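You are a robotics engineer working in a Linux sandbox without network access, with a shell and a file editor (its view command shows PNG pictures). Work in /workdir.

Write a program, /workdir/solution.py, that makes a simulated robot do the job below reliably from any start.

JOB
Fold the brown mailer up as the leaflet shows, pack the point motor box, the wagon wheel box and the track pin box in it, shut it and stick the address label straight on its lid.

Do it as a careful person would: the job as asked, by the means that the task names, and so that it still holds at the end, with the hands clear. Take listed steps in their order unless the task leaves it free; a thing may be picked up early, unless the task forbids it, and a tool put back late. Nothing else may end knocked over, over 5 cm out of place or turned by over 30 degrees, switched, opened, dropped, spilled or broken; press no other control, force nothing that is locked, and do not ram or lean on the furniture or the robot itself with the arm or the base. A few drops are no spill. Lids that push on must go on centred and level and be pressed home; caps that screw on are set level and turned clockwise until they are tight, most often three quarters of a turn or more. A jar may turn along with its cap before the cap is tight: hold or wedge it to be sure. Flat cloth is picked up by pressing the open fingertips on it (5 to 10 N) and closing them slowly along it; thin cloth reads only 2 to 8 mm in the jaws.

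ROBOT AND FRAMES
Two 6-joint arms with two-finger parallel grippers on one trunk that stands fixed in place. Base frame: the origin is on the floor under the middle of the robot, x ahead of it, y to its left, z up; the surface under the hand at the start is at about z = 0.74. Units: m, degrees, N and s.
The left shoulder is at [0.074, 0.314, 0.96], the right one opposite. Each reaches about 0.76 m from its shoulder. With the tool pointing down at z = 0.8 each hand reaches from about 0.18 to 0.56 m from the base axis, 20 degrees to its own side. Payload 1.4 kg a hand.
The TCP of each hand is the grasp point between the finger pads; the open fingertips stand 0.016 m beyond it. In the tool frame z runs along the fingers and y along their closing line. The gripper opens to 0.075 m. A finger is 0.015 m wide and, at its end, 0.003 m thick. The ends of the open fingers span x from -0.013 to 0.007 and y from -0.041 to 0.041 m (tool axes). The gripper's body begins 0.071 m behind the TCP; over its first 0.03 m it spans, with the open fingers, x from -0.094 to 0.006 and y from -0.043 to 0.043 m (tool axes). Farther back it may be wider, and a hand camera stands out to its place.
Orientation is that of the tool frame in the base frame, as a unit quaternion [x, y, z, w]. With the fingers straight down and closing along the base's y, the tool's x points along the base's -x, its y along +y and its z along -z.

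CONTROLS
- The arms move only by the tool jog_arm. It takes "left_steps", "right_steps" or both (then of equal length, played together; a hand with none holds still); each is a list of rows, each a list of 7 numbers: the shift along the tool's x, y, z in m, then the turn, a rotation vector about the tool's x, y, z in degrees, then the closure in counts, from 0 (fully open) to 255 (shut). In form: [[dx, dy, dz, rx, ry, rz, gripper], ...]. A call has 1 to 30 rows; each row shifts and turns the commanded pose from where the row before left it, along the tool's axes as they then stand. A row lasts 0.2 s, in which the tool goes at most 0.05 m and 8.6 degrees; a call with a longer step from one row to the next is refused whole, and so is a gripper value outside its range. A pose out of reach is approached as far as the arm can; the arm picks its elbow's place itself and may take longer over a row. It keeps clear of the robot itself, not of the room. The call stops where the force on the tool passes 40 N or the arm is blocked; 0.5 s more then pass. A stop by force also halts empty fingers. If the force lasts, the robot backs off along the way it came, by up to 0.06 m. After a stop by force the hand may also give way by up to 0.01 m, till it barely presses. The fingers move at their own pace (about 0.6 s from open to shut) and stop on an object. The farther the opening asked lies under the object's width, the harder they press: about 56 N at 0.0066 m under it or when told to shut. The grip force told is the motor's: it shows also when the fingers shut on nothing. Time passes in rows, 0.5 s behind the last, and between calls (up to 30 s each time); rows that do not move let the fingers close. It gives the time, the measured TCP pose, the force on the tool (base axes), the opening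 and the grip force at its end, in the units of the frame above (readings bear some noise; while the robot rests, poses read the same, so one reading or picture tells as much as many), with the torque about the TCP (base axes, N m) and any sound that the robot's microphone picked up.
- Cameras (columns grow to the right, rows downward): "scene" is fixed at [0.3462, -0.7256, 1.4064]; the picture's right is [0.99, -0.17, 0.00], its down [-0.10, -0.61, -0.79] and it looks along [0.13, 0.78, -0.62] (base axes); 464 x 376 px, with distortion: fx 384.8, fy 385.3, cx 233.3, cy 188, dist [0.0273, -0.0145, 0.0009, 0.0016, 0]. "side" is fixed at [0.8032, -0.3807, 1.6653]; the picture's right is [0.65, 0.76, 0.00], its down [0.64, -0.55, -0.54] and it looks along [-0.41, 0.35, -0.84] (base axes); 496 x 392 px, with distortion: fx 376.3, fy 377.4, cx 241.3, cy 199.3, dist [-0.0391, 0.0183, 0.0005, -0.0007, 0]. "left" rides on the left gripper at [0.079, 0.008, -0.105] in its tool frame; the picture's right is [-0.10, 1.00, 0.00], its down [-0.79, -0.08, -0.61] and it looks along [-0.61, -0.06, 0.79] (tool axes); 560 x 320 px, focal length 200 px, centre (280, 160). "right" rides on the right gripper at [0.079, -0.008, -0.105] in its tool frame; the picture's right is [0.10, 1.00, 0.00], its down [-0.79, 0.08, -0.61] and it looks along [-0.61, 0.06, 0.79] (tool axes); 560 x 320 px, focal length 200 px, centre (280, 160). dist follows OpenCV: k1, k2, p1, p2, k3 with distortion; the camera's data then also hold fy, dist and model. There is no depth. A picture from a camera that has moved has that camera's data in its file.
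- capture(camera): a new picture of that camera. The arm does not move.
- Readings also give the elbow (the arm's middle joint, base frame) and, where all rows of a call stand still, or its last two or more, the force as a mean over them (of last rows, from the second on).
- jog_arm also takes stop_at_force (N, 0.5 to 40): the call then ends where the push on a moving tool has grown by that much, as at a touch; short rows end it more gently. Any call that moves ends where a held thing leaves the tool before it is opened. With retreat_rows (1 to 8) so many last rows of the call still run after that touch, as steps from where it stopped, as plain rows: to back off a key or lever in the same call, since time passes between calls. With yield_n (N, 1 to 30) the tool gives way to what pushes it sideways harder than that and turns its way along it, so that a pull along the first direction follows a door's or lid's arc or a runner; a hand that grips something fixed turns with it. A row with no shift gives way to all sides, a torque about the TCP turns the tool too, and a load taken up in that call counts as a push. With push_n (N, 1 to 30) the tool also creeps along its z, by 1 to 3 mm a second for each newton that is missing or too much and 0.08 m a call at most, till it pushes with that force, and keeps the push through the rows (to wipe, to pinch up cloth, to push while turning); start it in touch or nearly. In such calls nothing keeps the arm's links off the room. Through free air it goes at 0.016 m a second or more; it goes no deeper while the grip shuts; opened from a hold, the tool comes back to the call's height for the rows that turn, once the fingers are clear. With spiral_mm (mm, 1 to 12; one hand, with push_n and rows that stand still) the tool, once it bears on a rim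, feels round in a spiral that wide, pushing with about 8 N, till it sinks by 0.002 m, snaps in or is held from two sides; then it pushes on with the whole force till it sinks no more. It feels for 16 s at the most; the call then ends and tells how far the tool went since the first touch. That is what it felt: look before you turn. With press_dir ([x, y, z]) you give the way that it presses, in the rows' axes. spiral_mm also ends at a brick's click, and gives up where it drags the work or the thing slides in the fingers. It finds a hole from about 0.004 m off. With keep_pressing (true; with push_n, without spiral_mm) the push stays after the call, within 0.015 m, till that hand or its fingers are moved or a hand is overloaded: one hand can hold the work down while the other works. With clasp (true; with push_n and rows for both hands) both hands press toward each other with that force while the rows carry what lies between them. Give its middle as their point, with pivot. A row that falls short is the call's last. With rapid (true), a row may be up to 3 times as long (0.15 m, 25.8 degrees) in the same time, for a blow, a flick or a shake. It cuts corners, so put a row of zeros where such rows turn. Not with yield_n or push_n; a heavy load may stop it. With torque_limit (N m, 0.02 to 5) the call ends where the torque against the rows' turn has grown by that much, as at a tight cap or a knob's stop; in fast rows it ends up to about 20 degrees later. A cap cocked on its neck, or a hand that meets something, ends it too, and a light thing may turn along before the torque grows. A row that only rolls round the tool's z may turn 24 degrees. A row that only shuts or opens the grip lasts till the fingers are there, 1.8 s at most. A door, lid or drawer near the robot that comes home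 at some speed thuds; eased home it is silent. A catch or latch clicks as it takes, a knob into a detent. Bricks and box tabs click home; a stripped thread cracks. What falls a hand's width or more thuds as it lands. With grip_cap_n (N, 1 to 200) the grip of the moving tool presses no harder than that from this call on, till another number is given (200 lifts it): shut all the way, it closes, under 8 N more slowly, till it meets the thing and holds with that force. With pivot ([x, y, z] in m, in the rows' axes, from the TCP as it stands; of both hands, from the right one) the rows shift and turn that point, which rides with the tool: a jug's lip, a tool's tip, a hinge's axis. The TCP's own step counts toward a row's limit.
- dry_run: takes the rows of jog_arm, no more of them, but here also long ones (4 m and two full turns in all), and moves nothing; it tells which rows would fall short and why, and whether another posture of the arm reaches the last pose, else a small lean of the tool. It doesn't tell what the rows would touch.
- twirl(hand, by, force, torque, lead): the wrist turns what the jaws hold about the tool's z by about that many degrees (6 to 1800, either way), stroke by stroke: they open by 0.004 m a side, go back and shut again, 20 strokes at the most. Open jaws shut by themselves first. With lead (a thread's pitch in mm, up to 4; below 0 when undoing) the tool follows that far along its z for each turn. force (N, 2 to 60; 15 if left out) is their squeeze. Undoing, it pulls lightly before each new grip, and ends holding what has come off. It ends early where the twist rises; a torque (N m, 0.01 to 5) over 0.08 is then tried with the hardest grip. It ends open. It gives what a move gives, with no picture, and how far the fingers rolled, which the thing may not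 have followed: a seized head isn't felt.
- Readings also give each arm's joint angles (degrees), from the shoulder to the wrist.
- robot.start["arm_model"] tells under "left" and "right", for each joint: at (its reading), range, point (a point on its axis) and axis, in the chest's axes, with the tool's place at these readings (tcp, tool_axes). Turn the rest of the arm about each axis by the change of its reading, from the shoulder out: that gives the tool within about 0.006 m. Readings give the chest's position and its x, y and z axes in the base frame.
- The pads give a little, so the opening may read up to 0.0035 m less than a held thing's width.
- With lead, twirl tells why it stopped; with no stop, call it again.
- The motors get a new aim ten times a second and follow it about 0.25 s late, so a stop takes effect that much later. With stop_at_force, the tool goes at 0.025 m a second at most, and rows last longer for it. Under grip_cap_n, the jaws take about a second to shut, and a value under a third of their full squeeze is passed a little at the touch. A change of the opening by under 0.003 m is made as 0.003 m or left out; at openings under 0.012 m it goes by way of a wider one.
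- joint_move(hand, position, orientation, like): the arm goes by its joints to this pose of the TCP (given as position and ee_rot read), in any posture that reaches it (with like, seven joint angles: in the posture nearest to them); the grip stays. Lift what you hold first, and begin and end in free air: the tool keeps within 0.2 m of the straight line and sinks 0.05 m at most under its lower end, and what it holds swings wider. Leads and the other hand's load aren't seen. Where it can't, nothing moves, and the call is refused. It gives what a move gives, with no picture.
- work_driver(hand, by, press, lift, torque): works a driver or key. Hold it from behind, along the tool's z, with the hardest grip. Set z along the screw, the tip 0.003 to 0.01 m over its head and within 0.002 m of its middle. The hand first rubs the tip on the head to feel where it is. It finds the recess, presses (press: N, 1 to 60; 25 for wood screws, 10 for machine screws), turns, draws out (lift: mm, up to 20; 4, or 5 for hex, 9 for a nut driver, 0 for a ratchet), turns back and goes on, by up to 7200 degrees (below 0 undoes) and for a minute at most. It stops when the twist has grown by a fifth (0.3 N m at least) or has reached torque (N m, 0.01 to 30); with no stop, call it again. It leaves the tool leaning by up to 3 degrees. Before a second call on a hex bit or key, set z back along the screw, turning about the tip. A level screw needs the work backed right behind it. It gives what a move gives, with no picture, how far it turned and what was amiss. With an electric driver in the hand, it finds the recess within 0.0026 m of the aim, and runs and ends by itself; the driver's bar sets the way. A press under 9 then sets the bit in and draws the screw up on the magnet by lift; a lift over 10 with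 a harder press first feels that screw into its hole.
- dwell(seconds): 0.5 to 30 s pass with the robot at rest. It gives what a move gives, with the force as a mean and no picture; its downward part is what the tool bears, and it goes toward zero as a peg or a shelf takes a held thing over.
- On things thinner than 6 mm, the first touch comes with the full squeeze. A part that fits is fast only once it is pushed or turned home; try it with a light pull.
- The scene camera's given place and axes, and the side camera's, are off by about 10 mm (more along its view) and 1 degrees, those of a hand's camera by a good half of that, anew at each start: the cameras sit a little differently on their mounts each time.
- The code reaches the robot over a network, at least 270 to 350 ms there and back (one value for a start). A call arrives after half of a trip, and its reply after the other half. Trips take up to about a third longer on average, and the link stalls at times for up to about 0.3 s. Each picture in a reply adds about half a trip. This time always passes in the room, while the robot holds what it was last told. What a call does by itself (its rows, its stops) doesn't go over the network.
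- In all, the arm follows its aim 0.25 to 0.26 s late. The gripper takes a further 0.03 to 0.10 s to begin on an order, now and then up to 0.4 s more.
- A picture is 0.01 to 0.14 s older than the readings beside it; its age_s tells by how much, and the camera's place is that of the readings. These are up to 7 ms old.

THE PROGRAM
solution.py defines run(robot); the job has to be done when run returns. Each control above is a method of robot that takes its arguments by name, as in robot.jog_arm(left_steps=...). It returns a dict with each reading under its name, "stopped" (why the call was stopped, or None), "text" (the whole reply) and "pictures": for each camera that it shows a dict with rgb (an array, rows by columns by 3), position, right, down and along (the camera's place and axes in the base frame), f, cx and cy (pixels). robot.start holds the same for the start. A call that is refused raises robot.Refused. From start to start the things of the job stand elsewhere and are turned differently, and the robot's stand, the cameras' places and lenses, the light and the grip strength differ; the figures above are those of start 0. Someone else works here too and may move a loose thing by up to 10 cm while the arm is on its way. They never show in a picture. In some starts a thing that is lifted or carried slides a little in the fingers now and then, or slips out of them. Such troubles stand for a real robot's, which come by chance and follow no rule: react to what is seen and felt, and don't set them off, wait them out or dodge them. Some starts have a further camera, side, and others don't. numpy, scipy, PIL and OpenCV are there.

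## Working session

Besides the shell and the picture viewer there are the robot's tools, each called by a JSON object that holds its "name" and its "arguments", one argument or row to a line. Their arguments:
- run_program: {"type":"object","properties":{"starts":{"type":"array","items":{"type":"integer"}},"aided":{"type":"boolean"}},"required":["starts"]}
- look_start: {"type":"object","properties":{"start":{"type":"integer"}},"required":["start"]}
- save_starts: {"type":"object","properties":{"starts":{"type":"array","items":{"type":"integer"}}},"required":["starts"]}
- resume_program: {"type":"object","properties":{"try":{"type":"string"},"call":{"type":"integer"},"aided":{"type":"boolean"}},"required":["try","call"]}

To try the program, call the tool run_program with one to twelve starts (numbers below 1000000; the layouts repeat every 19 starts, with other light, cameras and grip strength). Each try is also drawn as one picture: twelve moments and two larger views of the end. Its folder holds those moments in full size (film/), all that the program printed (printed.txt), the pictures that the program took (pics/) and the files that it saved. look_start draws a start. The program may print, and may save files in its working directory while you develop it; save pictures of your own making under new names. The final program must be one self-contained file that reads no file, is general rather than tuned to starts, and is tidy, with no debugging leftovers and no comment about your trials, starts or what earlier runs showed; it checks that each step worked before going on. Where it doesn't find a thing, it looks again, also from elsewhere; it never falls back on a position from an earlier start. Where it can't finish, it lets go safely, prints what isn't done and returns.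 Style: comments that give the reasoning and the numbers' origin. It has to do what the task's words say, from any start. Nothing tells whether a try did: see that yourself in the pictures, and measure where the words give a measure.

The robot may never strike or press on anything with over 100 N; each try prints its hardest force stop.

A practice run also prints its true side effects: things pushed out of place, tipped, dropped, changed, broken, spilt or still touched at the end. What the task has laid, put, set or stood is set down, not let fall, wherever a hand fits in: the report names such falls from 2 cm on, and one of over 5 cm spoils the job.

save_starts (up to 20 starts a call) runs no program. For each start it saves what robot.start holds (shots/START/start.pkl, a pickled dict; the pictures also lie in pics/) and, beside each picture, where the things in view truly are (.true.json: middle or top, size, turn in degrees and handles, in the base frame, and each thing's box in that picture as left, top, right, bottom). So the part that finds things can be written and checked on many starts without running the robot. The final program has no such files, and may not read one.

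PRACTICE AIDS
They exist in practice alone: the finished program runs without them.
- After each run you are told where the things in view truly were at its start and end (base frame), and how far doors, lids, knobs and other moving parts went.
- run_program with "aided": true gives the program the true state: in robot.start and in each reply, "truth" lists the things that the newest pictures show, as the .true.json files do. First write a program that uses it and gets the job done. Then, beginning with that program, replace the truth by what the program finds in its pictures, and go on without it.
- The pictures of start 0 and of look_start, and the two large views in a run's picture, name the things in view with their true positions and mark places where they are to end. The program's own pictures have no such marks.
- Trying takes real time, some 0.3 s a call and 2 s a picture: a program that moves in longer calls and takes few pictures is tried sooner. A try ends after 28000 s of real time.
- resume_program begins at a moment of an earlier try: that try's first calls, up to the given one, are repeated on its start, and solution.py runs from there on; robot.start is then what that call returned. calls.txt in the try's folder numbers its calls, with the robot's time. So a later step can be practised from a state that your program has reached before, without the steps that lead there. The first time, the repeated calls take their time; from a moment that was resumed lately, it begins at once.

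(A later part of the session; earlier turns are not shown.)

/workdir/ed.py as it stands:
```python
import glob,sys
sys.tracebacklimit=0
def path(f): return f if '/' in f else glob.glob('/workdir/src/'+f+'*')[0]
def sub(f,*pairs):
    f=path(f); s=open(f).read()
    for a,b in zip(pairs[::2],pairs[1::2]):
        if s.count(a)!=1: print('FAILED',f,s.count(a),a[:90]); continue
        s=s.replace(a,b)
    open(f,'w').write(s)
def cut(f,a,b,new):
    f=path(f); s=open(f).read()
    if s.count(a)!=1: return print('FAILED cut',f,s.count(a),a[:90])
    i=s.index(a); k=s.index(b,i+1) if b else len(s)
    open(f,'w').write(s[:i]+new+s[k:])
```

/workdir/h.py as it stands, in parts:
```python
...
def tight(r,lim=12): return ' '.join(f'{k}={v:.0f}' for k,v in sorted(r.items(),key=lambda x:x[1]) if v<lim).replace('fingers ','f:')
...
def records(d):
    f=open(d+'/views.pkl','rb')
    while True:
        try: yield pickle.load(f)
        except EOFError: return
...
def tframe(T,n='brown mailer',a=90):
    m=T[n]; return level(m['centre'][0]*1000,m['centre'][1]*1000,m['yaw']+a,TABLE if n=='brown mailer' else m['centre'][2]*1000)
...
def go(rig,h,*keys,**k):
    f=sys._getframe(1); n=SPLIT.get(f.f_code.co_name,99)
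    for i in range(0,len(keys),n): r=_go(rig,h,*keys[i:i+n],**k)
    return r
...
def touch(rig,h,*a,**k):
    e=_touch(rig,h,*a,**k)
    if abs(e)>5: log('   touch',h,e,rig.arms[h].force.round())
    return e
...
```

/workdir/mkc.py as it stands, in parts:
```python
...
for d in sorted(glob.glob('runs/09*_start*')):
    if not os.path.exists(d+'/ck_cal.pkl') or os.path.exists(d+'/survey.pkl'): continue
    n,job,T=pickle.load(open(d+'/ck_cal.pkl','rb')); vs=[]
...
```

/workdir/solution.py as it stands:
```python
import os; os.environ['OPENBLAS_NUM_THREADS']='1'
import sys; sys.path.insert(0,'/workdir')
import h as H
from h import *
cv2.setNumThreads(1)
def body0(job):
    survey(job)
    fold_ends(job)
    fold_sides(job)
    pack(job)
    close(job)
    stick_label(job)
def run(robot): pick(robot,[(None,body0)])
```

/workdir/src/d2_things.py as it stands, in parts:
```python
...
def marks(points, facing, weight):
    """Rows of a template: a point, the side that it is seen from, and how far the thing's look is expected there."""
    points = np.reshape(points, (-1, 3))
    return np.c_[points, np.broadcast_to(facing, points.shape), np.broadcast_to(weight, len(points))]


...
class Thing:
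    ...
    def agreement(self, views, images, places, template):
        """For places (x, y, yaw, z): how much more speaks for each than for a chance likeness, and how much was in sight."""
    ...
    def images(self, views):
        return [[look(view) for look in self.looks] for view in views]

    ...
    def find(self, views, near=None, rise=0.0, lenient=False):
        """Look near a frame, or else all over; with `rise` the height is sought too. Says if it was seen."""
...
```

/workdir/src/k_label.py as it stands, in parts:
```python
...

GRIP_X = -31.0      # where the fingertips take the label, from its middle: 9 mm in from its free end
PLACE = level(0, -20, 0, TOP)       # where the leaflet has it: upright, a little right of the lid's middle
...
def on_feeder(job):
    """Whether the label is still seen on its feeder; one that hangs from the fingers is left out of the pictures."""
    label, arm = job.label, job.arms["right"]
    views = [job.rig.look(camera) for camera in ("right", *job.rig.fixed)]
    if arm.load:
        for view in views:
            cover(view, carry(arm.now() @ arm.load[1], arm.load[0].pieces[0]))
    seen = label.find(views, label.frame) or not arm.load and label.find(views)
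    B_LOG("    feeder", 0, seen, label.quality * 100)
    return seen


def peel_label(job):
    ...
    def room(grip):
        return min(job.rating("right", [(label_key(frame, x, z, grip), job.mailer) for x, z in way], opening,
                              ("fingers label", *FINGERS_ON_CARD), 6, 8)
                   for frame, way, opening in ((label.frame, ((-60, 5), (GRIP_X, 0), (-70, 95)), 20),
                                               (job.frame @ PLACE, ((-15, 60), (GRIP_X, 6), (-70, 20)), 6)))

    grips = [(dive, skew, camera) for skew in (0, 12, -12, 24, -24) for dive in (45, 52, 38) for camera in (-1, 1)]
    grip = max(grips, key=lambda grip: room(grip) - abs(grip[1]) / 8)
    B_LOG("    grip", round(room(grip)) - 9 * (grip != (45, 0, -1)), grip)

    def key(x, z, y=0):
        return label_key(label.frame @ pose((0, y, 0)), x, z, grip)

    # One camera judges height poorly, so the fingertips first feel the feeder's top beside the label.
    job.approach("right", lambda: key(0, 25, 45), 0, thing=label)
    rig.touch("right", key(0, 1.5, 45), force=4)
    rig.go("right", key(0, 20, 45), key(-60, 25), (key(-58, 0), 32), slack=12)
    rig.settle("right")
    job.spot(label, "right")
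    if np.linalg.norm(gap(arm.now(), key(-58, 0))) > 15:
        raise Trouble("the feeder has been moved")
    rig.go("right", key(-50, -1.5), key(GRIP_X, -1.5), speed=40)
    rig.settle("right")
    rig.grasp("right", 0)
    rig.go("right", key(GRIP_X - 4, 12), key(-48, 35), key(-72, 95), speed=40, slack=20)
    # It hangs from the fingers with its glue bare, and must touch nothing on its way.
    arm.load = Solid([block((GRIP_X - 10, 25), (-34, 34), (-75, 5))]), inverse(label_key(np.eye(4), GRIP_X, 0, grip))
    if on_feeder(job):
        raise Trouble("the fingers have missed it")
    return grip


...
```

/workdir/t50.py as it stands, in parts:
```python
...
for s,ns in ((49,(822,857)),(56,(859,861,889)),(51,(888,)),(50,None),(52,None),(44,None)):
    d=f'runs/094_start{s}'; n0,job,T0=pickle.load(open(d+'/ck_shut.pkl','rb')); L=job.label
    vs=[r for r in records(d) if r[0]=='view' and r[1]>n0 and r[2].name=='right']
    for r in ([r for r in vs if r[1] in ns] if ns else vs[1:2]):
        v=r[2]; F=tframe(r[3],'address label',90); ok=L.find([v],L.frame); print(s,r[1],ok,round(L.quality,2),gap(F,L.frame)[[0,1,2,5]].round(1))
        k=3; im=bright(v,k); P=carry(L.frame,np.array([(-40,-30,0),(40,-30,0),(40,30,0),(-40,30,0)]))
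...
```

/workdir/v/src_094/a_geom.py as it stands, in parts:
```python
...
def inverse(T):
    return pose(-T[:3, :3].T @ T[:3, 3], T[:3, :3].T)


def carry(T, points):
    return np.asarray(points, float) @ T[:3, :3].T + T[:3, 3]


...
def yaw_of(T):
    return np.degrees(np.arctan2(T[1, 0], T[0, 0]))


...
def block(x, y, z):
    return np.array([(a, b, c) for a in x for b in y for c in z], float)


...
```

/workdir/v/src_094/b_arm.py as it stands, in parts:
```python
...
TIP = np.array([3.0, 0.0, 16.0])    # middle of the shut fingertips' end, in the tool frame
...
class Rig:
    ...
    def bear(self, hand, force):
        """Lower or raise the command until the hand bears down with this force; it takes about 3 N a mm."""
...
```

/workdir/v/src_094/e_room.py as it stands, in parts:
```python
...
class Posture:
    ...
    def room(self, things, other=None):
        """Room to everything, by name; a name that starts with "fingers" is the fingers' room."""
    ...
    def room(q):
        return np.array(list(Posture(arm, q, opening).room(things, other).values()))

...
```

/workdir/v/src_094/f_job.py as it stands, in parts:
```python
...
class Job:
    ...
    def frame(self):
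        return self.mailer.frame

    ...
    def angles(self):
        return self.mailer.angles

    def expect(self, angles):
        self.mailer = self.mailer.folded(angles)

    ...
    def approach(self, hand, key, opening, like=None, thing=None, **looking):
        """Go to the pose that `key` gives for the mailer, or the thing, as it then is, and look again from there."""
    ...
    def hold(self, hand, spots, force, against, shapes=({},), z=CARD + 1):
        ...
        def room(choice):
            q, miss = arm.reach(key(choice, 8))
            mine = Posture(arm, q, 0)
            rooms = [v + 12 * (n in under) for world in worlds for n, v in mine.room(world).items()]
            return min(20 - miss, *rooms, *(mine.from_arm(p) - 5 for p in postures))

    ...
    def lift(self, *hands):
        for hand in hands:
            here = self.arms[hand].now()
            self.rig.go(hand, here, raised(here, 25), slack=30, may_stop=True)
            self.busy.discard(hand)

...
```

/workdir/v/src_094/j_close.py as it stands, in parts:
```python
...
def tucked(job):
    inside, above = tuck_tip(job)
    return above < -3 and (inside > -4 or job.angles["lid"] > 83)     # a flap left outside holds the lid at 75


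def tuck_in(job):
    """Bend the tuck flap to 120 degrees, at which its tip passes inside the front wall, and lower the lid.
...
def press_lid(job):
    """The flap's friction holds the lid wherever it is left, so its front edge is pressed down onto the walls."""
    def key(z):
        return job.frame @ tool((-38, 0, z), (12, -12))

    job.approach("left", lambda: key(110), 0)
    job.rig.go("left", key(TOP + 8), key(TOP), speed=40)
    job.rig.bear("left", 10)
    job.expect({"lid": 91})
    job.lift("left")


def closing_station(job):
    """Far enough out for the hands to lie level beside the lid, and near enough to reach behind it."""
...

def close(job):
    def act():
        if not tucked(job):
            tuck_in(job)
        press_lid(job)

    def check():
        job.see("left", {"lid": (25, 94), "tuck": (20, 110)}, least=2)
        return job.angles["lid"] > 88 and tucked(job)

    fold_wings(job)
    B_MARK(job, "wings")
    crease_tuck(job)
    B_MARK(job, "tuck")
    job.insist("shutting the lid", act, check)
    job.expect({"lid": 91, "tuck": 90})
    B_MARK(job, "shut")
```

View /workdir/v/a.png

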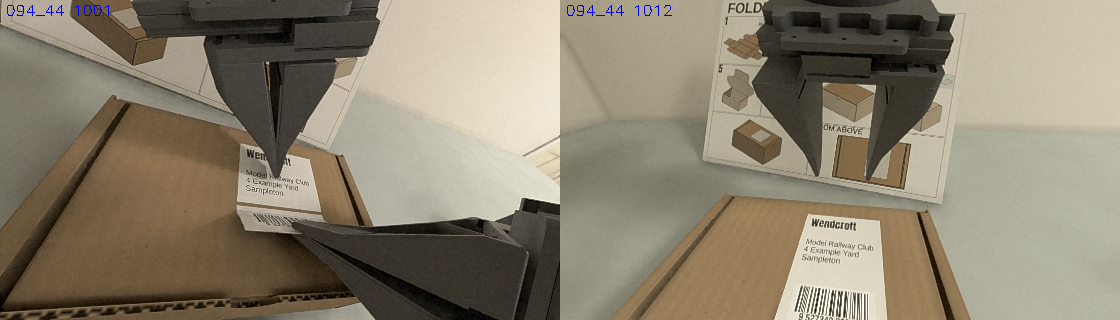

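```bash
cd /workdir; cat > t51.py <<'E'
from h import *
import sys
d='runs/094_start44'; f=open(d+'/trace.pkl','rb'); n0,job,T0=pickle.load(open(d+'/ck_stuck.pkl','rb'))
while True:
    try: r=pickle.load(f)
    except EOFError: break
    if 999<=r[0]<=1009:
        a=r[3]; L,R=a['left'],a['right']
        for h in HANDS: job.arms[h].q=a[h]['q']; job.arms[h].opening=a[h]['w']; job.arms[h].trim=a[h]['trim']
        print(r[0],L['q'],R['q'],L['force'],R['force'],tight(job.room('left',L['q'],0),40))
print(job.leaflet.frame[:3,3],yaw_of(job.leaflet.frame),[ (n,t.get('centre'),t.get('yaw')) for n,t in T0.items() if 'leaf' in n])
E
python3 t51.py; grep -n "^100[0-4]" runs/094_start44/calls.txt | cut -c1-300; sed -n 1,112p src/e_room.py
```

```text
999 [-18.7  -3.8 110.1  68.5  72.3 -86.2] [ 28.7  27.7 136.2 -34.7  89.7 112.2] [0.3 0.5 0.1] [ 0.3 -1.   1.6] 
1000 [30.1 69.5 29.2 60.8 71.2 26.1] [ 28.7  27.8 136.2 -34.9  89.7 112.2] [-2.2  0.8 -0.1] [0.4 0.6 1.2] f:lid=10 f:back=22 right wing=33 right outer=34 right inner=34
1002 [29.9 70.  27.  61.  71.1 26.3] [ 28.7  27.8 136.2 -34.9  89.7 112.2] [-2.8  0.5  0.1] [0.4 0.  1.6] f:lid=9 f:back=21 right wing=32 right outer=33 right inner=33
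1003 [29.9 75.2 20.  66.1 70.8 26.9] [ 28.7  27.8 136.2 -34.9  89.7 112.2] [-16.6  10.2  -4.9] [-0.7 -0.5  1.7] f:lid=-1 f:back=17 f:left front ear=34 f:right front ear=37
1004 [29.7 74.3 22.9 63.8 70.1 27.2] [ 28.7  27.8 136.2 -35.   89.7 112.2] [-10.5   7.8   4.3] [-0.5 -0.9  1.7] f:lid=-1 f:back=14 f:left front ear=33 f:right front ear=36 lid=37 back=38
1005 [29.7 74.2 23.2 63.5 70.1 27.2] [ 28.7  27.8 136.2 -35.   89.7 112.2] [-17.8  11.5   7.2] [-0.7 -0.5  1.4] f:lid=-1 f:back=14 f:left front ear=33 f:right front ear=36 lid=37 back=38
1006 [29.7 74.2 23.2 63.5 70.  27.2] [ 28.7  27.8 136.2 -34.8  89.7 112.2] [-18.   12.5   7.8] [-0.6 -0.8  1. ] f:lid=-1 f:back=18 right wing=25 right outer=26 right inner=26 f:left front ear=38
1007 [29.7 74.2 23.3 63.5 70.  27.2] [ 29.7  26.9 139.7 -36.9  90.3 112.7] [-20.1  13.4   8.9] [ 0.6  0.3 -1.1] f:lid=-1 f:back=18 right inner=26 right outer=26 f:left front ear=37 f:right front ear=40
1008 [29.7 74.2 23.3 63.5 69.9 27.2] [ 32.1  20.5 144.2 -35.5  91.9 113.9] [-20.1  14.6   9.6] [ 1.3  0.7 -1.2] f:lid=-1 f:back=18 right inner=26 right outer=26 f:left front ear=37 f:right front ear=40
1009 [29.1 74.7 23.7 62.9 66.2 28. ] [ 32.1  20.5 144.2 -35.5  91.8 113.9] [-22.   15.7   6.1] [-0.1  0.8 -1. ] f:lid=-1 f:back=18 right inner=25 right outer=25 f:left front ear=36 f:right front ear=36 lid=39
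[674.1  31.1 740. ] -12.750000000000002 [('mailer leaflet', [0.764, 0.002, 0.873], -103.0)]
1000:1000 1374.3 s jog_arm
1001:1001 1374.6 s capture
1002:1002 1375.8 s jog_arm
1003:1003 1376.8 s jog_arm
1004:1004 1378.7 s jog_arm


# ---------------------------------------------------------------- keeping clear

# The stand that carries the arms, measured in the fixed cameras' pictures; it overhangs the table.
# The robot refuses poses that come within about 12 mm of it.
STAND = Solid([block((-100, 170), (-430, 430), (850, 880))], 25)


class Posture:
    """An arm at given joint readings, with what is needed to measure its room."""

    def __init__(self, arm, q=None, opening=None):
        self.q = arm.aim_q if q is None else q
        self.tool, self.read = arm.true(self.q), arm.chain(self.q)[0]
        self.solids = hand_solids(int(round(arm.grip if opening is None else opening)))
        self.balls, self.radii = arm.links(self.q)
        self.load = arm.load

    def as_read(self):
        """The robot guards itself by its readings, not by where it truly is."""
        twin = copy(self)
        twin.tool = self.read
        return twin

    def from_body(self, solid, T, first=0):
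        """Room between a solid and all of the arm but its fingers."""
        links = solid.distance(carry(inverse(T), self.balls[first:])) - self.radii[first:]
        return min(links.min(), clearance(self.solids[1], self.tool, solid, T))

    def from_fingers(self, solid, T):
        room = clearance(self.solids[0], self.tool, solid, T)
        return min(room, clearance(self.load[0], self.tool @ self.load[1], solid, T)) if self.load else room

    def from_arm(self, other):
        links = np.linalg.norm(self.balls[:, None] - other.balls, axis=2) - self.radii[:, None] - other.radii
        mine = [min(self.from_body(s, other.tool), self.from_fingers(s, other.tool)) for s in other.solids]
        theirs = [(s.distance(carry(inverse(self.tool), other.balls)) - other.radii).min() for s in self.solids]
        return min(links.min(), *mine, *theirs)

    def room(self, things, other=None):
        """Room to everything, by name; a name that starts with "fingers" is the fingers' room."""
        guarded, lowest = self.as_read(), [carry(self.tool, s.points)[:, 2].min() for s in self.solids]
        out = {"fingers table": lowest[0] - TABLE, "table": min(lowest[1], (self.balls[:, 2] - self.radii).min()) - TABLE,
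               "stand": min(guarded.from_body(STAND, np.eye(4), 8), guarded.from_fingers(STAND, np.eye(4))) - 12}
        for name, (solid, T) in things.items():
            out[name], out["fingers " + name] = self.from_body(solid, T), self.from_fingers(solid, T)
        if other:
            out["other arm"] = min(self.from_arm(other), guarded.from_arm(other.as_read()))
        return out


def other_hand(hand):
    return HANDS[hand == "left"]


def panels_of(mailer):
    return {name: (SLABS[name], T) for name, T in zip(PANELS, mailer.panels)}


def route(arm, goal, opening, things, other, guard=0.0):
    """Joint readings that lead through free air from where the arm is to the goal's, or None.

    The stops on offer lie up, back, aside and ahead of both ends, on the arm's own side, and at random
    near those. The shortest way over them is tried, and a leg that is not free is struck out.
    """
    def room(q):
        return np.array(list(Posture(arm, q, opening).room(things, other).values()))

    def far(a, b):
        return abs(a - b) @ [1, 1, 0.8, 0.4, 0.3, 0.2]      # about 8 mm of the hand's way a unit

    ends = [(q, room(q)) for q in (arm.aim_q, goal)]
    # The robot guards itself against its stand and its other arm, so there the margin only has to spare a refusal.
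    margin = np.array([{"stand": guard, "other arm": 10 + guard}.get(n, 18) for n in Posture(arm).room(things, other)])

    def fits(q):
        """Near its ends a route may be as tight as they are; from there the margin grows."""
        return (room(q) >= np.min([margin] + [np.minimum(r, r / 2) - 2 + 0.5 * far(q, end) for end, r in ends], axis=0)).all()

    @cache
    def free(i, k):
        count = int(np.ceil(max(far(stops[i], stops[k]) / 2.5, 1)))
        return all(fits(stops[i] + (stops[k] - stops[i]) * n / count) for n in sorted(range(1, count), key=lambda n: -(n & -n)))

    def offers():
        """More and more stops: none, then the likely ones, then random ones."""
        yield []
        poses = [pose(distance * unit(way)) @ arm.true(q) for q, _ in ends for distance in (45, 130)
                 for way in (UP, -arm.true(q)[:3, 2], (-1, arm.side, 1), (0, arm.side, 0.2), (1, 0, 1))]
        yield ([arm.solve(T, ends[i // 10][0])[0] for i, T in enumerate(poses)]
               + [arm.reach(tool((x, y * arm.side, 940), (20, 0)))[0] for x, y in ((320, 240), (340, 400), (480, 420))])
        for _ in range(4):
            yield [np.clip(stops[i] + dice.normal(0, [10, 10, 12, 18, 18, 30]), arm.low(), arm.high())
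                   for i in dice.integers(len(stops), size=25)]

    stops, dice = [arm.aim_q, goal], np.random.default_rng(0)
    for offer in offers():
        stops += filter(fits, offer)
        cost = (far(np.array(stops)[:, None], np.array(stops)) + 5) ** 2    # short legs are likelier to be free
        while (before := dijkstra(cost, indices=1, return_predecessors=True)[1])[0] > 0:
            way = [0]
            while way[-1] != 1:
                way.append(before[way[-1]])
            blocked = next((leg for leg in zip(way, way[1:]) if not free(*sorted(leg))), None)
            if not blocked:
                for i in range(len(way) - 2, 0, -1):
                    if free(*sorted((way[i - 1], way[i + 1]))):
                        del way[i]
                return [stops[i] for i in way[1:]]
            cost[blocked] = cost[blocked[::-1]] = 0
    return None
```

```bash
cd /workdir; cat > t52.py <<'E'
from h import *
import glob
for d in sorted(glob.glob('runs/094_start*')):
    f=open(d+'/trace.pkl','rb'); out=[]; last=None
    while True:
        try: r=pickle.load(f)
        except EOFError: break
        if 'press_lid' in r[1] and r[1].startswith('bear') or r[1].startswith('press_lid'): last=r
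        elif last is not None and 'lift' in r[1]:
            a=last[3]['left']; out.append((last[0],round(carry(inverse(last[4])@a['now'],TIP)[2]-TOP,1),a['force'].round().tolist(),round(a['q'][2]))); last=None
    print(d,out)
E
python3 t52.py; ./lg 094_47 tuck shut 40
```

```text
runs/094_start44 [(962, np.float64(-6.2), [0.0, 1.0, 9.0], 74)]
runs/094_start46 []
runs/094_start47 [(1069, np.float64(-4.2), [0.0, 1.0, 10.0], 79), (1085, np.float64(-4.7), [0.0, 2.0, 7.0], 79), (1101, np.float64(-4.7), [-1.0, 2.0, 8.0], 78), (1114, np.float64(-4.4), [1.0, 1.0, 9.0], 79)]
runs/094_start48 []
runs/094_start49 [(803, np.float64(-5.7), [0.0, 1.0, 10.0], 70)]
runs/094_start50 [(822, np.float64(-5.2), [-2.0, 2.0, 9.0], 82)]
runs/094_start51 [(878, np.float64(-5.1), [0.0, 0.0, 9.0], 74)]
runs/094_start52 [(769, np.float64(-5.0), [1.0, 2.0, 8.0], 67)]
runs/094_start53 []
runs/094_start54 []
runs/094_start55 []
runs/094_start56 [(849, np.float64(-5.9), [1.0, 1.0, 7.0], 67)]
CHECK tuck 1018 1758s cpu99 [466 -14] -4
[1034] look 3v 0.72/300 e[3 -4 1] lid=55/56 tuck=82/82
 steer 0 54.3 [10.2 -0.7 2.6] [-24.9 17.5]
[1039] look 4v 0.73/371 moved[3.9 -0 -1.6] e[2 -4 0] lid=57/55 tuck=102/102
 steer 0 42.7 [13.2 -2.6 6.3] [-4.9 0.3]
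[1044] look 4v 0.63/348 moved[8.1 1.6 -3.7] e[2 -4 1] lid=54/51 tuck=110/111
 steer 0 31.8 [11.6 -7.4 5.8] [3.9 2.5]
[1049] look 4v 0.67/347 e[2 -3 0] lid=47/42 tuck=121/121
 steer 0 29.1 [3.3 -4.2 0.8] [16.4 12 ]
[1054] look 4v 0.75/377 moved[-2.9 -0.5 -0.1] e[2 -4 0] lid=63/62 tuck=113/129
 bear 0 10 [0.2 0 3.1] 829.3
 bear 0 10 [-0.3 1.7 6 ] 828.4
 bear 0 10 [0.2 0.9 9.8] 827.7
[1074] check 4v 0.81/550 e[2 -4 0] lid=87/91 tuck=88/88
 bear 0 10 [-2.6 2.3 3.1] 828.2
 bear 0 10 [-0.4 1.9 6.3] 827.4
 bear 0 10 [0 1.5 7.3] 827.2
[1090] check 4v 0.81/550 e[2 -4 0] lid=86/91 tuck=87/88
[1092] approach 1v 0.85/203 e[3 -4 0] lid=86/91
 bear 0 10 [1 0.1 7.7] 827.8
 bear 0 10 [-1.3 2.3 8.2] 827.2
[1106] check 4v 0.81/553 e[1 -5 0] lid=86/91 tuck=88/88
 bear 0 10 [0.6 0.8 8.9] 827.5
[1119] check 4v 0.79/558 e[1 -5 0] lid=87/91 tuck=88/88
lib.Defeat: shutting the lid
```

```bash
cd /workdir; cat > e1.py <<'E'
from ed import *
sub('j_close','''    """The flap's friction holds the lid wherever it is left, so its front edge is pressed down onto the walls."""''',
'''    """The flap's friction holds the lid wherever it is left, so its front edge is pressed onto the walls; says if it got there."""''',
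'''    job.rig.bear("left", 10)
    job.expect({"lid": 91})
    job.lift("left")
''','''    job.rig.bear("left", 10)
    home = carry(job.arms["left"].now(), TIP)[2] < TABLE + TOP - 1     # 10 N sink a shut lid by some 5 mm
    job.expect({"lid": 91})
    job.lift("left")
    return home
''',
'''def close(job):
    def act():
        if not tucked(job):
            tuck_in(job)
        press_lid(job)
''','''def close(job):
    felt = [False]

    def act():
        if not tucked(job):
            tuck_in(job)
        felt.append(press_lid(job))
''',
'''        return job.angles["lid"] > 88 and tucked(job)''','''        return job.angles["lid"] > (83 if felt[-1] else 88) and tucked(job)      # the pictures err by up to 5 degrees''')
sub('f_job','''            return min(20 - miss, *rooms,''','''            # A nearly straight elbow lurches, and its force readings mean nothing.
            return min(20 - miss, q[2] - 24, *rooms,''')
sub('k_label','''GRIP_X = -31.0      # where the fingertips take the label, from its middle: 9 mm in from its free end''',
'''GRIP_X = -28.0      # where the fingertips take the label, from its middle: half-way along its free end''',
'''    job.approach("right", lambda: key(0, 25, 45), 0, thing=label)
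    rig.touch("right", key(0, 1.5, 45), force=4)
    rig.go("right", key(0, 20, 45), key(-60, 25), (key(-58, 0), 32), slack=12)''',
'''    job.approach("right", lambda: key(8, 25, 45), 0, thing=label)
    rig.touch("right", key(8, 1.5, 45), force=4)
    rig.go("right", key(8, 20, 45), key(-60, 25), (key(-58, 0), 32), slack=12)''',
'''    rig.go("right", key(-50, -1.5), key(GRIP_X, -1.5), speed=40)
''','''    # The jaws meet above the label's plane: the free end bends up easily, but the rest does not give downward.
    rig.go("right", key(-50, 0), key(GRIP_X, 3), speed=40)
''','key(GRIP_X - 4, 12), key(-48, 35)','key(GRIP_X - 4, 14), key(-46, 36)',
'((-60, 5), (GRIP_X, 0), (-70, 95))','((-60, 5), (GRIP_X, 3), (-70, 95))')
E
python3 e1.py; grep -n "^TOP\|^WALL\|TOP =" src/*.py; cat dr.py; time python3 dr.py stick_label
```

```text
src/c_mailer.py:9:WALL = 73.2                         # height of a wall, crease to crease
src/c_mailer.py:11:TOP = 76.0                          # height of the shut lid's upper face
import os; os.environ['OPENBLAS_NUM_THREADS']='1'
from h import *
import multiprocessing as mp
ENDS={'front':89,'back':37,**{f'{h} {e} ear':90 for h in HANDS for e in('front','back')}}
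TRAY={**ENDS,'back':90,**side_angles('left',90,180),**side_angles('right',90,180)}
def f(s):
    def body(job):
        first=sys.argv[1].split(',')[0]
        if first!='fold_ends':
            job.expect(ENDS if first=='fold_sides' else TRAY); job.mailer=Mailer(side_station(job,'left',-10) if first=='fold_sides' else job.station((360,0,0),(12,45,7)),job.angles)
            if first in('close','stick_label'):
                for b in job.boxes: b.frame=None
            if first=='stick_label': job.expect({'lid':90,'tuck':90,'left wing':90,'right wing':90}); job.mailer=Mailer(closing_station(job),job.angles)
        for n in sys.argv[1].split(','): getattr(lib,n)(job)
    dry(s,body)
if __name__=='__main__': mp.Pool(2).map(f,[int(x) for x in sys.argv[2:]] or range(19),1)
1 stuck(468,-10,0) | 
0 stuck(468,-10,0) | 
3 stuck(468,-10,0) | 
2 stuck(468,-10,0) | 
4 stuck(468,-10,0) | 
    grip -3 (38, 12, 1)
5 stuck(468,-10,0) | 
    grip -3 (45, 24, 1)
6 stuck(468,-10,0) | 
7 stuck(468,-10,0) | 
8 stuck(468,-10,0) | 
    grip -3 (38, 12, 1)
9 stuck(468,-10,0) | 
    grip -3 (38, 12, 1)
10 stuck(468,-10,0) | 
    grip -3 (52, 0, -1)
11 stuck(468,-10,0) | 
13 stuck(468,-10,0) | 
    grip -3 (38, 12, 1)
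12 stuck(468,-10,0) | 
    grip -3 (45, 24, 1)
14 stuck(468,-10,0) | 
    grip -3 (45, 24, 1)
15 stuck(468,-10,0) | 
16 stuck(468,-10,0) | 
17 stuck(468,-10,0) | 
18 stuck(468,-10,0) | 
real	0m44.931s
user	1m24.542s
sys	0m0.238s
```

```bash
cd /workdir; grep -h "feeder" runs/094_start*/log.txt; cat > t53.py <<'E'
import os; os.environ['OPENBLAS_NUM_THREADS']='1'
from h import *
import glob
for d in sorted(glob.glob('runs/094_start*')):
    if not os.path.exists(d+'/ck_cal.pkl'): continue
    n0,job,T0=pickle.load(open(d+'/ck_cal.pkl','rb')); L=job.label; F=tframe(T0,'address label',90)
    n1=pickle.load(open(d+'/ck_shut.pkl','rb'))[0] if os.path.exists(d+'/ck_shut.pkl') else 9999
    vs=[]; late=[]
    for r in records(d):
        if r[0]=='view' and r[1]<=n0 and not r[2].hand: vs.append(r[2])
        if r[0]=='view' and r[1]>n1: late.append(r)
        if r[0]=='view' and r[1]>n0 and n1==9999: break
    vs=vs[-len(job.rig.fixed):]; ok=L.find(vs); out=[d[-2:],len(vs),ok,round(L.quality,2),gap(F,L.frame)[[0,1,5]].round()]
    if late:
        tr=[]; f=open(d+'/trace.pkl','rb')
        while True:
            try: tr.append(pickle.load(f))
            except EOFError: break
        for t in tr:
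            if t[0]>n1 and t[1].startswith('peel_label:') and t[3]['right']['g']>20 and t[3]['right']['now'][2,3]>890:
                three=[r[2] for r in late if t[0]<r[1]<=t[0]+3]; fr=L.frame; s=L.find(three,fr); out+=['| peeled',len(three),s,round(L.quality,2)]; L.frame=fr
        fixed=[r[2] for r in late if not r[2].hand][-len(job.rig.fixed):]; fr=L.frame; s=L.find(fixed,fr); out+=['| end near',s,round(L.quality,2)]; s=L.find(fixed); out+=['all',s,round(L.quality,2)]
    print(*out,flush=True)
E
time python3 t53.py
```

```text
    feeder 0 False 55.0
    feeder 0 True 84.4
    feeder 0 False 54.2
    feeder 0 False 28.2
    feeder 0 True 61.9
    feeder 0 True 79.7
    feeder 0 False 41.7
    feeder 0 False 39.3
44 2 True 0.84 [ 2. -4. -1.] | peeled 3 False 0.12 | end near False 0.17 all False 0.53
46 2 True 0.82 [-1. -3. -0.]
47 2 True 0.83 [ 6. -6.  1.]
48 2 True 0.93 [ 2. -2. -0.]
49 2 True 0.78 [ 2. -2.  0.] | peeled 3 True 0.87 | peeled 3 False 0.26 | end near False 0.15 all False 0.56
50 2 True 0.87 [ 5. -4.  1.] | peeled 3 False 0.26 | end near False 0.15 all False 0.46
51 2 True 0.81 [ 0. -1.  0.] | peeled 3 True 0.74 | peeled 3 True 0.73 | end near True 0.71 all True 0.76
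52 2 True 0.79 [ 0. -2. -0.] | peeled 3 False 0.11 | end near False 0.21 all False 0.52
53 2 True 0.76 [ 0.  7. -2.]
54 2 True 0.88 [ 1. -4.  1.]
55 2 True 0.85 [ 4. -4.  1.]
56 2 True 0.89 [4. 0. 1.] | peeled 3 False 0.14 | end near False 0.51 all False 0.55
real	0m19.845s
user	0m19.142s
sys	0m0.734s
```

```bash
cd /workdir; cat > e1.py <<'E'
from ed import *
sub('k_label','''    B_LOG("    feeder", 0, seen, label.quality * 100)
    return seen
''','''    # The bare feeder looks nearly as likely, so the label's own place must be white as well.
    face, place = marks(block((-2, 14, 30), (-20, 0, 20), [0]), UP, 1), np.r_[label.frame[:2, 3], yaw_of(label.frame), label.top]
    B_LOG("    feeder", 0, seen, label.quality * 100, label.agreement(views, label.images(views), place[None], face))
    return seen and label.agreement(views, label.images(views), place[None], face)[0][0] > 0
''')
E
python3 e1.py; ./build; python3 -c "import ast;ast.parse(open('solution.py').read())"; wc solution.py; cat build; cat src/l_run.py; cp -r src v/src_095; ./mk ">survey"
```

```text
2734 lines
  2734  18090 136109 solution.py
#!/usr/bin/env python3
import glob,re
s=''.join(open(f).read() for f in sorted(glob.glob('/workdir/src/*.py')))
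s=''.join(l for l in s.splitlines(True) if not re.search(r'\bB_(LOG|MARK)\(|\.dbg\b',l))
compile(s,'solution.py','exec'); open('/workdir/solution.py','w').write(s); print(len(s.splitlines()),'lines')


# ---------------------------------------------------------------- the job

STEPS = (("finding the blank", survey), ("folding its ends up", fold_ends), ("rolling its sides in", fold_sides),
         ("packing the boxes", pack), ("shutting the lid", close), ("sticking the label on", stick_label))


def run(robot):
    job = Job(robot)
    for done, (_, step) in enumerate(STEPS):
        try:
            step(job)
        except Exception as why:    # whatever it is, the hands must still let go
            print(f"Given up ({why}). Not done: {', '.join(name for name, _ in STEPS[done:])}.")
            try:
                job.let_go()
            except (Trouble, robot.Refused) as trouble:
                print(f"The hands could not be taken away: {trouble}")
            return
    print("The mailer is folded, packed, shut and labelled.")
```

{"name": "run_program", "arguments": {
  "starts": [57,58,59,60,61,62,64,65,67,72,73,74],
  "aided": true
}}

```text
start 57: the program ran to its end; ended at 1265 s after 834 calls; force stops 0; side effects: none; picture: runs/095_start57/film.png
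truly, at the start (base frame, m): brown mailer middle [0.381, -0.015, 0.741], turned -90.0 degrees; point motor box middle [0.573, 0.392, 0.754], turned -5.0 degrees; brown mailer inside top [0.385, -0.015, 0.743], turned -90.0 degrees; wagon wheel box middle [0.565, 0.311, 0.754], turned -5.0 degrees; track pin box middle [0.557, 0.229, 0.754], turned -5.0 degrees; address label middle [0.507, -0.368, 0.815], turned -97.0 degrees; brown mailer right front ear middle [0.291, -0.131, 0.741], turned to -0.0 degrees (shut 90.0, open 0.0); brown mailer front wall middle [0.288, -0.016, 0.741], turned to 0.0 degrees (shut 90.0, open 0.0); brown mailer right outer wall middle [0.382, -0.145, 0.741], turned to -0.0 degrees (shut 90.0, open 0.0); brown mailer right wall top middle [0.383, -0.185, 0.741], turned to 0.0 degrees (shut 90.0, open 0.0); brown mailer right inner wall middle [0.383, -0.225, 0.741], turned to 0.0 degrees (shut 90.0, open 0.0); brown mailer right back ear middle [0.474, -0.13, 0.741], turned to 0.0 degrees (shut 90.0, open 0.0); brown mailer back wall middle [0.474, -0.015, 0.741], turned to -0.0 degrees (shut 90.0, open 0.0); brown mailer left front ear middle [0.289, 0.099, 0.741], turned to -0.0 degrees (shut 90.0, open 0.0); brown mailer left outer wall middle [0.38, 0.115, 0.741], turned to -0.0 degrees (shut 90.0, open 0.0); brown mailer left back ear middle [0.472, 0.1, 0.741], turned to 0.0 degrees (shut 90.0, open 0.0)
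truly, at the end (base frame, m): address label middle [0.461, -0.032, 0.814], turned -94.0 degrees; order board middle [0.569, 0.314, 0.743], turned -6.0 degrees; brown mailer left wall top middle [0.467, 0.079, 0.814], turned to 93.4 degrees (shut 90.0, open 0.0); brown mailer left inner wall middle [0.467, 0.076, 0.778], turned to 86.0 degrees (shut 90.0, open 0.0); brown mailer front wall middle [0.405, -0.007, 0.778], turned to 89.4 degrees (shut 90.0, open 0.0); brown mailer lid middle [0.462, -0.011, 0.812], turned to 91.4 degrees (shut 90.0, open 0.0); label feeder middle [0.55, -0.373, 0.777], turned -97.0 degrees
truly, parts that move: brown mailer right front ear turns from 90 (shut) to 0 (open) degrees: -0 at the start, -53.6 to 160.4 on the way, 89.5 at the end; brown mailer front wall turns from 90 (shut) to 0 (open) degrees: 0 at the start, 0 to 155.8 on the way, 89.4 at the end; brown mailer right outer wall turns from 90 (shut) to 0 (open) degrees: -0 at the start, -0.1 to 90.3 on the way, 89.7 at the end; brown mailer right wall top turns from 90 (shut) to 0 (open) degrees: 0 at the start, -0.5 to 99.3 on the way, 94.7 at the end; brown mailer right inner wall turns from 90 (shut) to 0 (open) degrees: 0 at the start, -0.6 to 103.1 on the way, 84.7 at the end; brown mailer right back ear turns from 90 (shut) to 0 (open) degrees: 0 at the start, 0 to 167.3 on the way, 89.5 at the end; brown mailer back wall turns from 90 (shut) to 0 (open) degrees: -0 at the start, -0 to 92.4 on the way, 91 at the end; brown mailer left front ear turns from 90 (shut) to 0 (open) degrees: -0 at the start, -53.6 to 160.9 on the way, 89.5 at the end

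start 58: the program ran to its end; ended at 1346 s after 934 calls; force stops 1, the hardest at 40 N; side effects: none; picture: runs/095_start58/film.png
truly, at the start (base frame, m): brown mailer middle [0.28, 0.033, 0.741], turned -68.0 degrees; point motor box middle [0.299, 0.508, 0.754], turned 14.0 degrees; brown mailer inside top [0.284, 0.034, 0.743], turned -68.0 degrees; wagon wheel box middle [0.318, 0.429, 0.754], turned 14.0 degrees; track pin box middle [0.338, 0.349, 0.754], turned 14.0 degrees; address label middle [0.411, -0.299, 0.815], turned -113.0 degrees; brown mailer front wall middle [0.194, -0.001, 0.741], turned to -0.0 degrees (shut 90.0, open 0.0); brown mailer back wall middle [0.367, 0.067, 0.741], turned to -0.0 degrees (shut 90.0, open 0.0); brown mailer left outer wall middle [0.232, 0.154, 0.741], turned to -0.0 degrees (shut 90.0, open 0.0); brown mailer left front ear middle [0.153, 0.106, 0.741], turned to -0.0 degrees (shut 90.0, open 0.0); brown mailer left back ear middle [0.323, 0.174, 0.741], turned to 0.0 degrees (shut 90.0, open 0.0); brown mailer left wall top middle [0.218, 0.191, 0.741], turned to 0.0 degrees (shut 90.0, open 0.0); order board middle [0.318, 0.431, 0.743], turned 14.0 degrees; brown mailer right outer wall middle [0.328, -0.088, 0.741], turned to -0.0 degrees (shut 90.0, open 0.0); brown mailer right front ear middle [0.237, -0.108, 0.741], turned to -0.0 degrees (shut 90.0, open 0.0); brown mailer right back ear middle [0.408, -0.041, 0.741], turned to 0.0 degrees (shut 90.0, open 0.0)
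truly, at the end (base frame, m): address label middle [0.462, -0.028, 0.814], turned -97.0 degrees; order board middle [0.322, 0.432, 0.743], turned 13.0 degrees; brown mailer left wall top middle [0.474, 0.084, 0.814], turned to 92.9 degrees (shut 90.0, open 0.0); brown mailer left outer wall middle [0.474, 0.087, 0.778], turned to 89.6 degrees (shut 90.0, open 0.0); brown mailer left inner wall middle [0.473, 0.08, 0.778], turned to 86.5 degrees (shut 90.0, open 0.0); label feeder middle [0.451, -0.316, 0.777], turned -113.0 degrees; brown mailer front wall middle [0.405, 0.002, 0.778], turned to 89.4 degrees (shut 90.0, open 0.0); brown mailer lid middle [0.462, -0.005, 0.812], turned to 91.5 degrees (shut 90.0, open 0.0)
truly, parts that move: brown mailer front wall turns from 90 (shut) to 0 (open) degrees: -0 at the start, -0 to 155.6 on the way, 89.4 at the end; brown mailer back wall turns from 90 (shut) to 0 (open) degrees: -0 at the start, -0 to 92.4 on the way, 90.9 at the end; brown mailer left outer wall turns from 90 (shut) to 0 (open) degrees: -0 at the start, -0.1 to 90.3 on the way, 89.6 at the end; brown mailer left front ear turns from 90 (shut) to 0 (open) degrees: -0 at the start, -29.8 to 160.6 on the way, 89.5 at the end; brown mailer left back ear turns from 90 (shut) to 0 (open) degrees: 0 at the start, 0 to 159.9 on the way, 89.5 at the end; brown mailer left wall top turns from 90 (shut) to 0 (open) degrees: 0 at the start, 0 to 99 on the way, 92.9 at the end; brown mailer right outer wall turns from 90 (shut) to 0 (open) degrees: -0 at the start, -0.1 to 90.3 on the way, 89.6 at the end; brown mailer right front ear turns from 90 (shut) to 0 (open) degrees: -0 at the start, -51.1 to 161.1 on the way, 89.5 at the end

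start 59: the program ran to its end; ended at 1448 s after 1015 calls; force stops 1, the hardest at 40 N; side effects: none; picture: runs/095_start59/film.png
truly, at the start (base frame, m): brown mailer middle [0.381, -0.021, 0.741], turned -90.0 degrees; point motor box middle [0.488, 0.444, 0.754], turned -35.0 degrees; brown mailer inside top [0.385, -0.021, 0.743], turned -90.0 degrees; wagon wheel box middle [0.441, 0.376, 0.754], turned -35.0 degrees; track pin box middle [0.394, 0.309, 0.754], turned -35.0 degrees; address label middle [0.452, -0.401, 0.815], turned -81.0 degrees; brown mailer left inner wall middle [0.381, 0.188, 0.741], turned to 0.0 degrees (shut 90.0, open 0.0); brown mailer left wall top middle [0.381, 0.148, 0.741], turned to 0.0 degrees (shut 90.0, open 0.0); brown mailer left outer wall middle [0.381, 0.109, 0.741], turned to -0.0 degrees (shut 90.0, open 0.0); brown mailer left front ear middle [0.289, 0.094, 0.741], turned to -0.0 degrees (shut 90.0, open 0.0); label feeder middle [0.494, -0.394, 0.777], turned -81.0 degrees; order board middle [0.442, 0.378, 0.743], turned -35.0 degrees; brown mailer left back ear middle [0.473, 0.094, 0.741], turned to 0.0 degrees (shut 90.0, open 0.0); brown mailer right inner wall middle [0.381, -0.231, 0.741], turned to 0.0 degrees (shut 90.0, open 0.0); brown mailer right wall top middle [0.381, -0.191, 0.741], turned to 0.0 degrees (shut 90.0, open 0.0); brown mailer front wall middle [0.288, -0.022, 0.741], turned to 0.0 degrees (shut 90.0, open 0.0)
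truly, at the end (base frame, m): address label middle [0.46, -0.033, 0.814], turned -110.0 degrees; order board middle [0.445, 0.38, 0.743], turned -35.0 degrees; label feeder middle [0.494, -0.394, 0.777], turned -81.0 degrees; brown mailer left wall top middle [0.498, 0.071, 0.814], turned to 92.6 degrees (shut 90.0, open 0.0); brown mailer left inner wall middle [0.497, 0.068, 0.778], turned to 87.0 degrees (shut 90.0, open 0.0); brown mailer front wall middle [0.412, 0.008, 0.778], turned to 89.4 degrees (shut 90.0, open 0.0); brown mailer tuck flap middle [0.415, 0.007, 0.777], turned to 88.2 degrees (shut 90.0, open 0.0); brown mailer right wall top middle [0.433, -0.097, 0.814], turned to 93.9 degrees (shut 90.0, open 0.0); brown mailer lid middle [0.466, -0.013, 0.812], turned to 91.5 degrees (shut 90.0, open 0.0); brown mailer right outer wall middle [0.432, -0.1, 0.778], turned to 89.6 degrees (shut 90.0, open 0.0)
truly, parts that move: brown mailer left inner wall turns from 90 (shut) to 0 (open) degrees: 0 at the start, -0.1 to 110.5 on the way, 87 at the end; brown mailer left wall top turns from 90 (shut) to 0 (open) degrees: 0 at the start, 0 to 98.7 on the way, 92.6 at the end; brown mailer left outer wall turns from 90 (shut) to 0 (open) degrees: -0 at the start, -0.1 to 90.3 on the way, 89.6 at the end; brown mailer left front ear turns from 90 (shut) to 0 (open) degrees: -0 at the start, -49.4 to 160.6 on the way, 89.5 at the end; brown mailer left back ear turns from 90 (shut) to 0 (open) degrees: 0 at the start, 0 to 162.5 on the way, 89.5 at the end; brown mailer right inner wall turns from 90 (shut) to 0 (open) degrees: 0 at the start, -0.5 to 101.6 on the way, 85.5 at the end; brown mailer right wall top turns from 90 (shut) to 0 (open) degrees: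 0 at the start, -0.4 to 99.2 on the way, 93.9 at the end; brown mailer front wall turns from 90 (shut) to 0 (open) degrees: 0 at the start, 0 to 154.6 on the way, 89.4 at the end

start 60: the program ran to its end; ended at 1276 s after 925 calls; force stops 0; side effects: none; picture: runs/095_start60/film.png
truly, at the start (base frame, m): brown mailer middle [0.43, -0.065, 0.741], turned -92.0 degrees; point motor box middle [0.617, 0.411, 0.754], turned 9.0 degrees; brown mailer inside top [0.434, -0.065, 0.743], turned -92.0 degrees; wagon wheel box middle [0.631, 0.33, 0.754], turned 9.0 degrees; track pin box middle [0.644, 0.249, 0.754], turned 9.0 degrees; address label middle [0.527, -0.446, 0.815], turned -95.0 degrees; brown mailer front wall middle [0.337, -0.062, 0.741], turned to 0.0 degrees (shut 90.0, open 0.0); brown mailer right front ear middle [0.333, -0.177, 0.741], turned to -0.0 degrees (shut 90.0, open 0.0); brown mailer right outer wall middle [0.424, -0.195, 0.741], turned to -0.0 degrees (shut 90.0, open 0.0); brown mailer right wall top middle [0.423, -0.235, 0.741], turned to 0.0 degrees (shut 90.0, open 0.0); brown mailer left front ear middle [0.343, 0.054, 0.741], turned to -0.0 degrees (shut 90.0, open 0.0); brown mailer right inner wall middle [0.421, -0.274, 0.741], turned to 0.0 degrees (shut 90.0, open 0.0); brown mailer right back ear middle [0.517, -0.184, 0.741], turned to 0.0 degrees (shut 90.0, open 0.0); brown mailer back wall middle [0.523, -0.069, 0.741], turned to -0.0 degrees (shut 90.0, open 0.0); brown mailer left outer wall middle [0.435, 0.065, 0.741], turned to -0.0 degrees (shut 90.0, open 0.0); brown mailer left wall top middle [0.436, 0.105, 0.741], turned to 0.0 degrees (shut 90.0, open 0.0)
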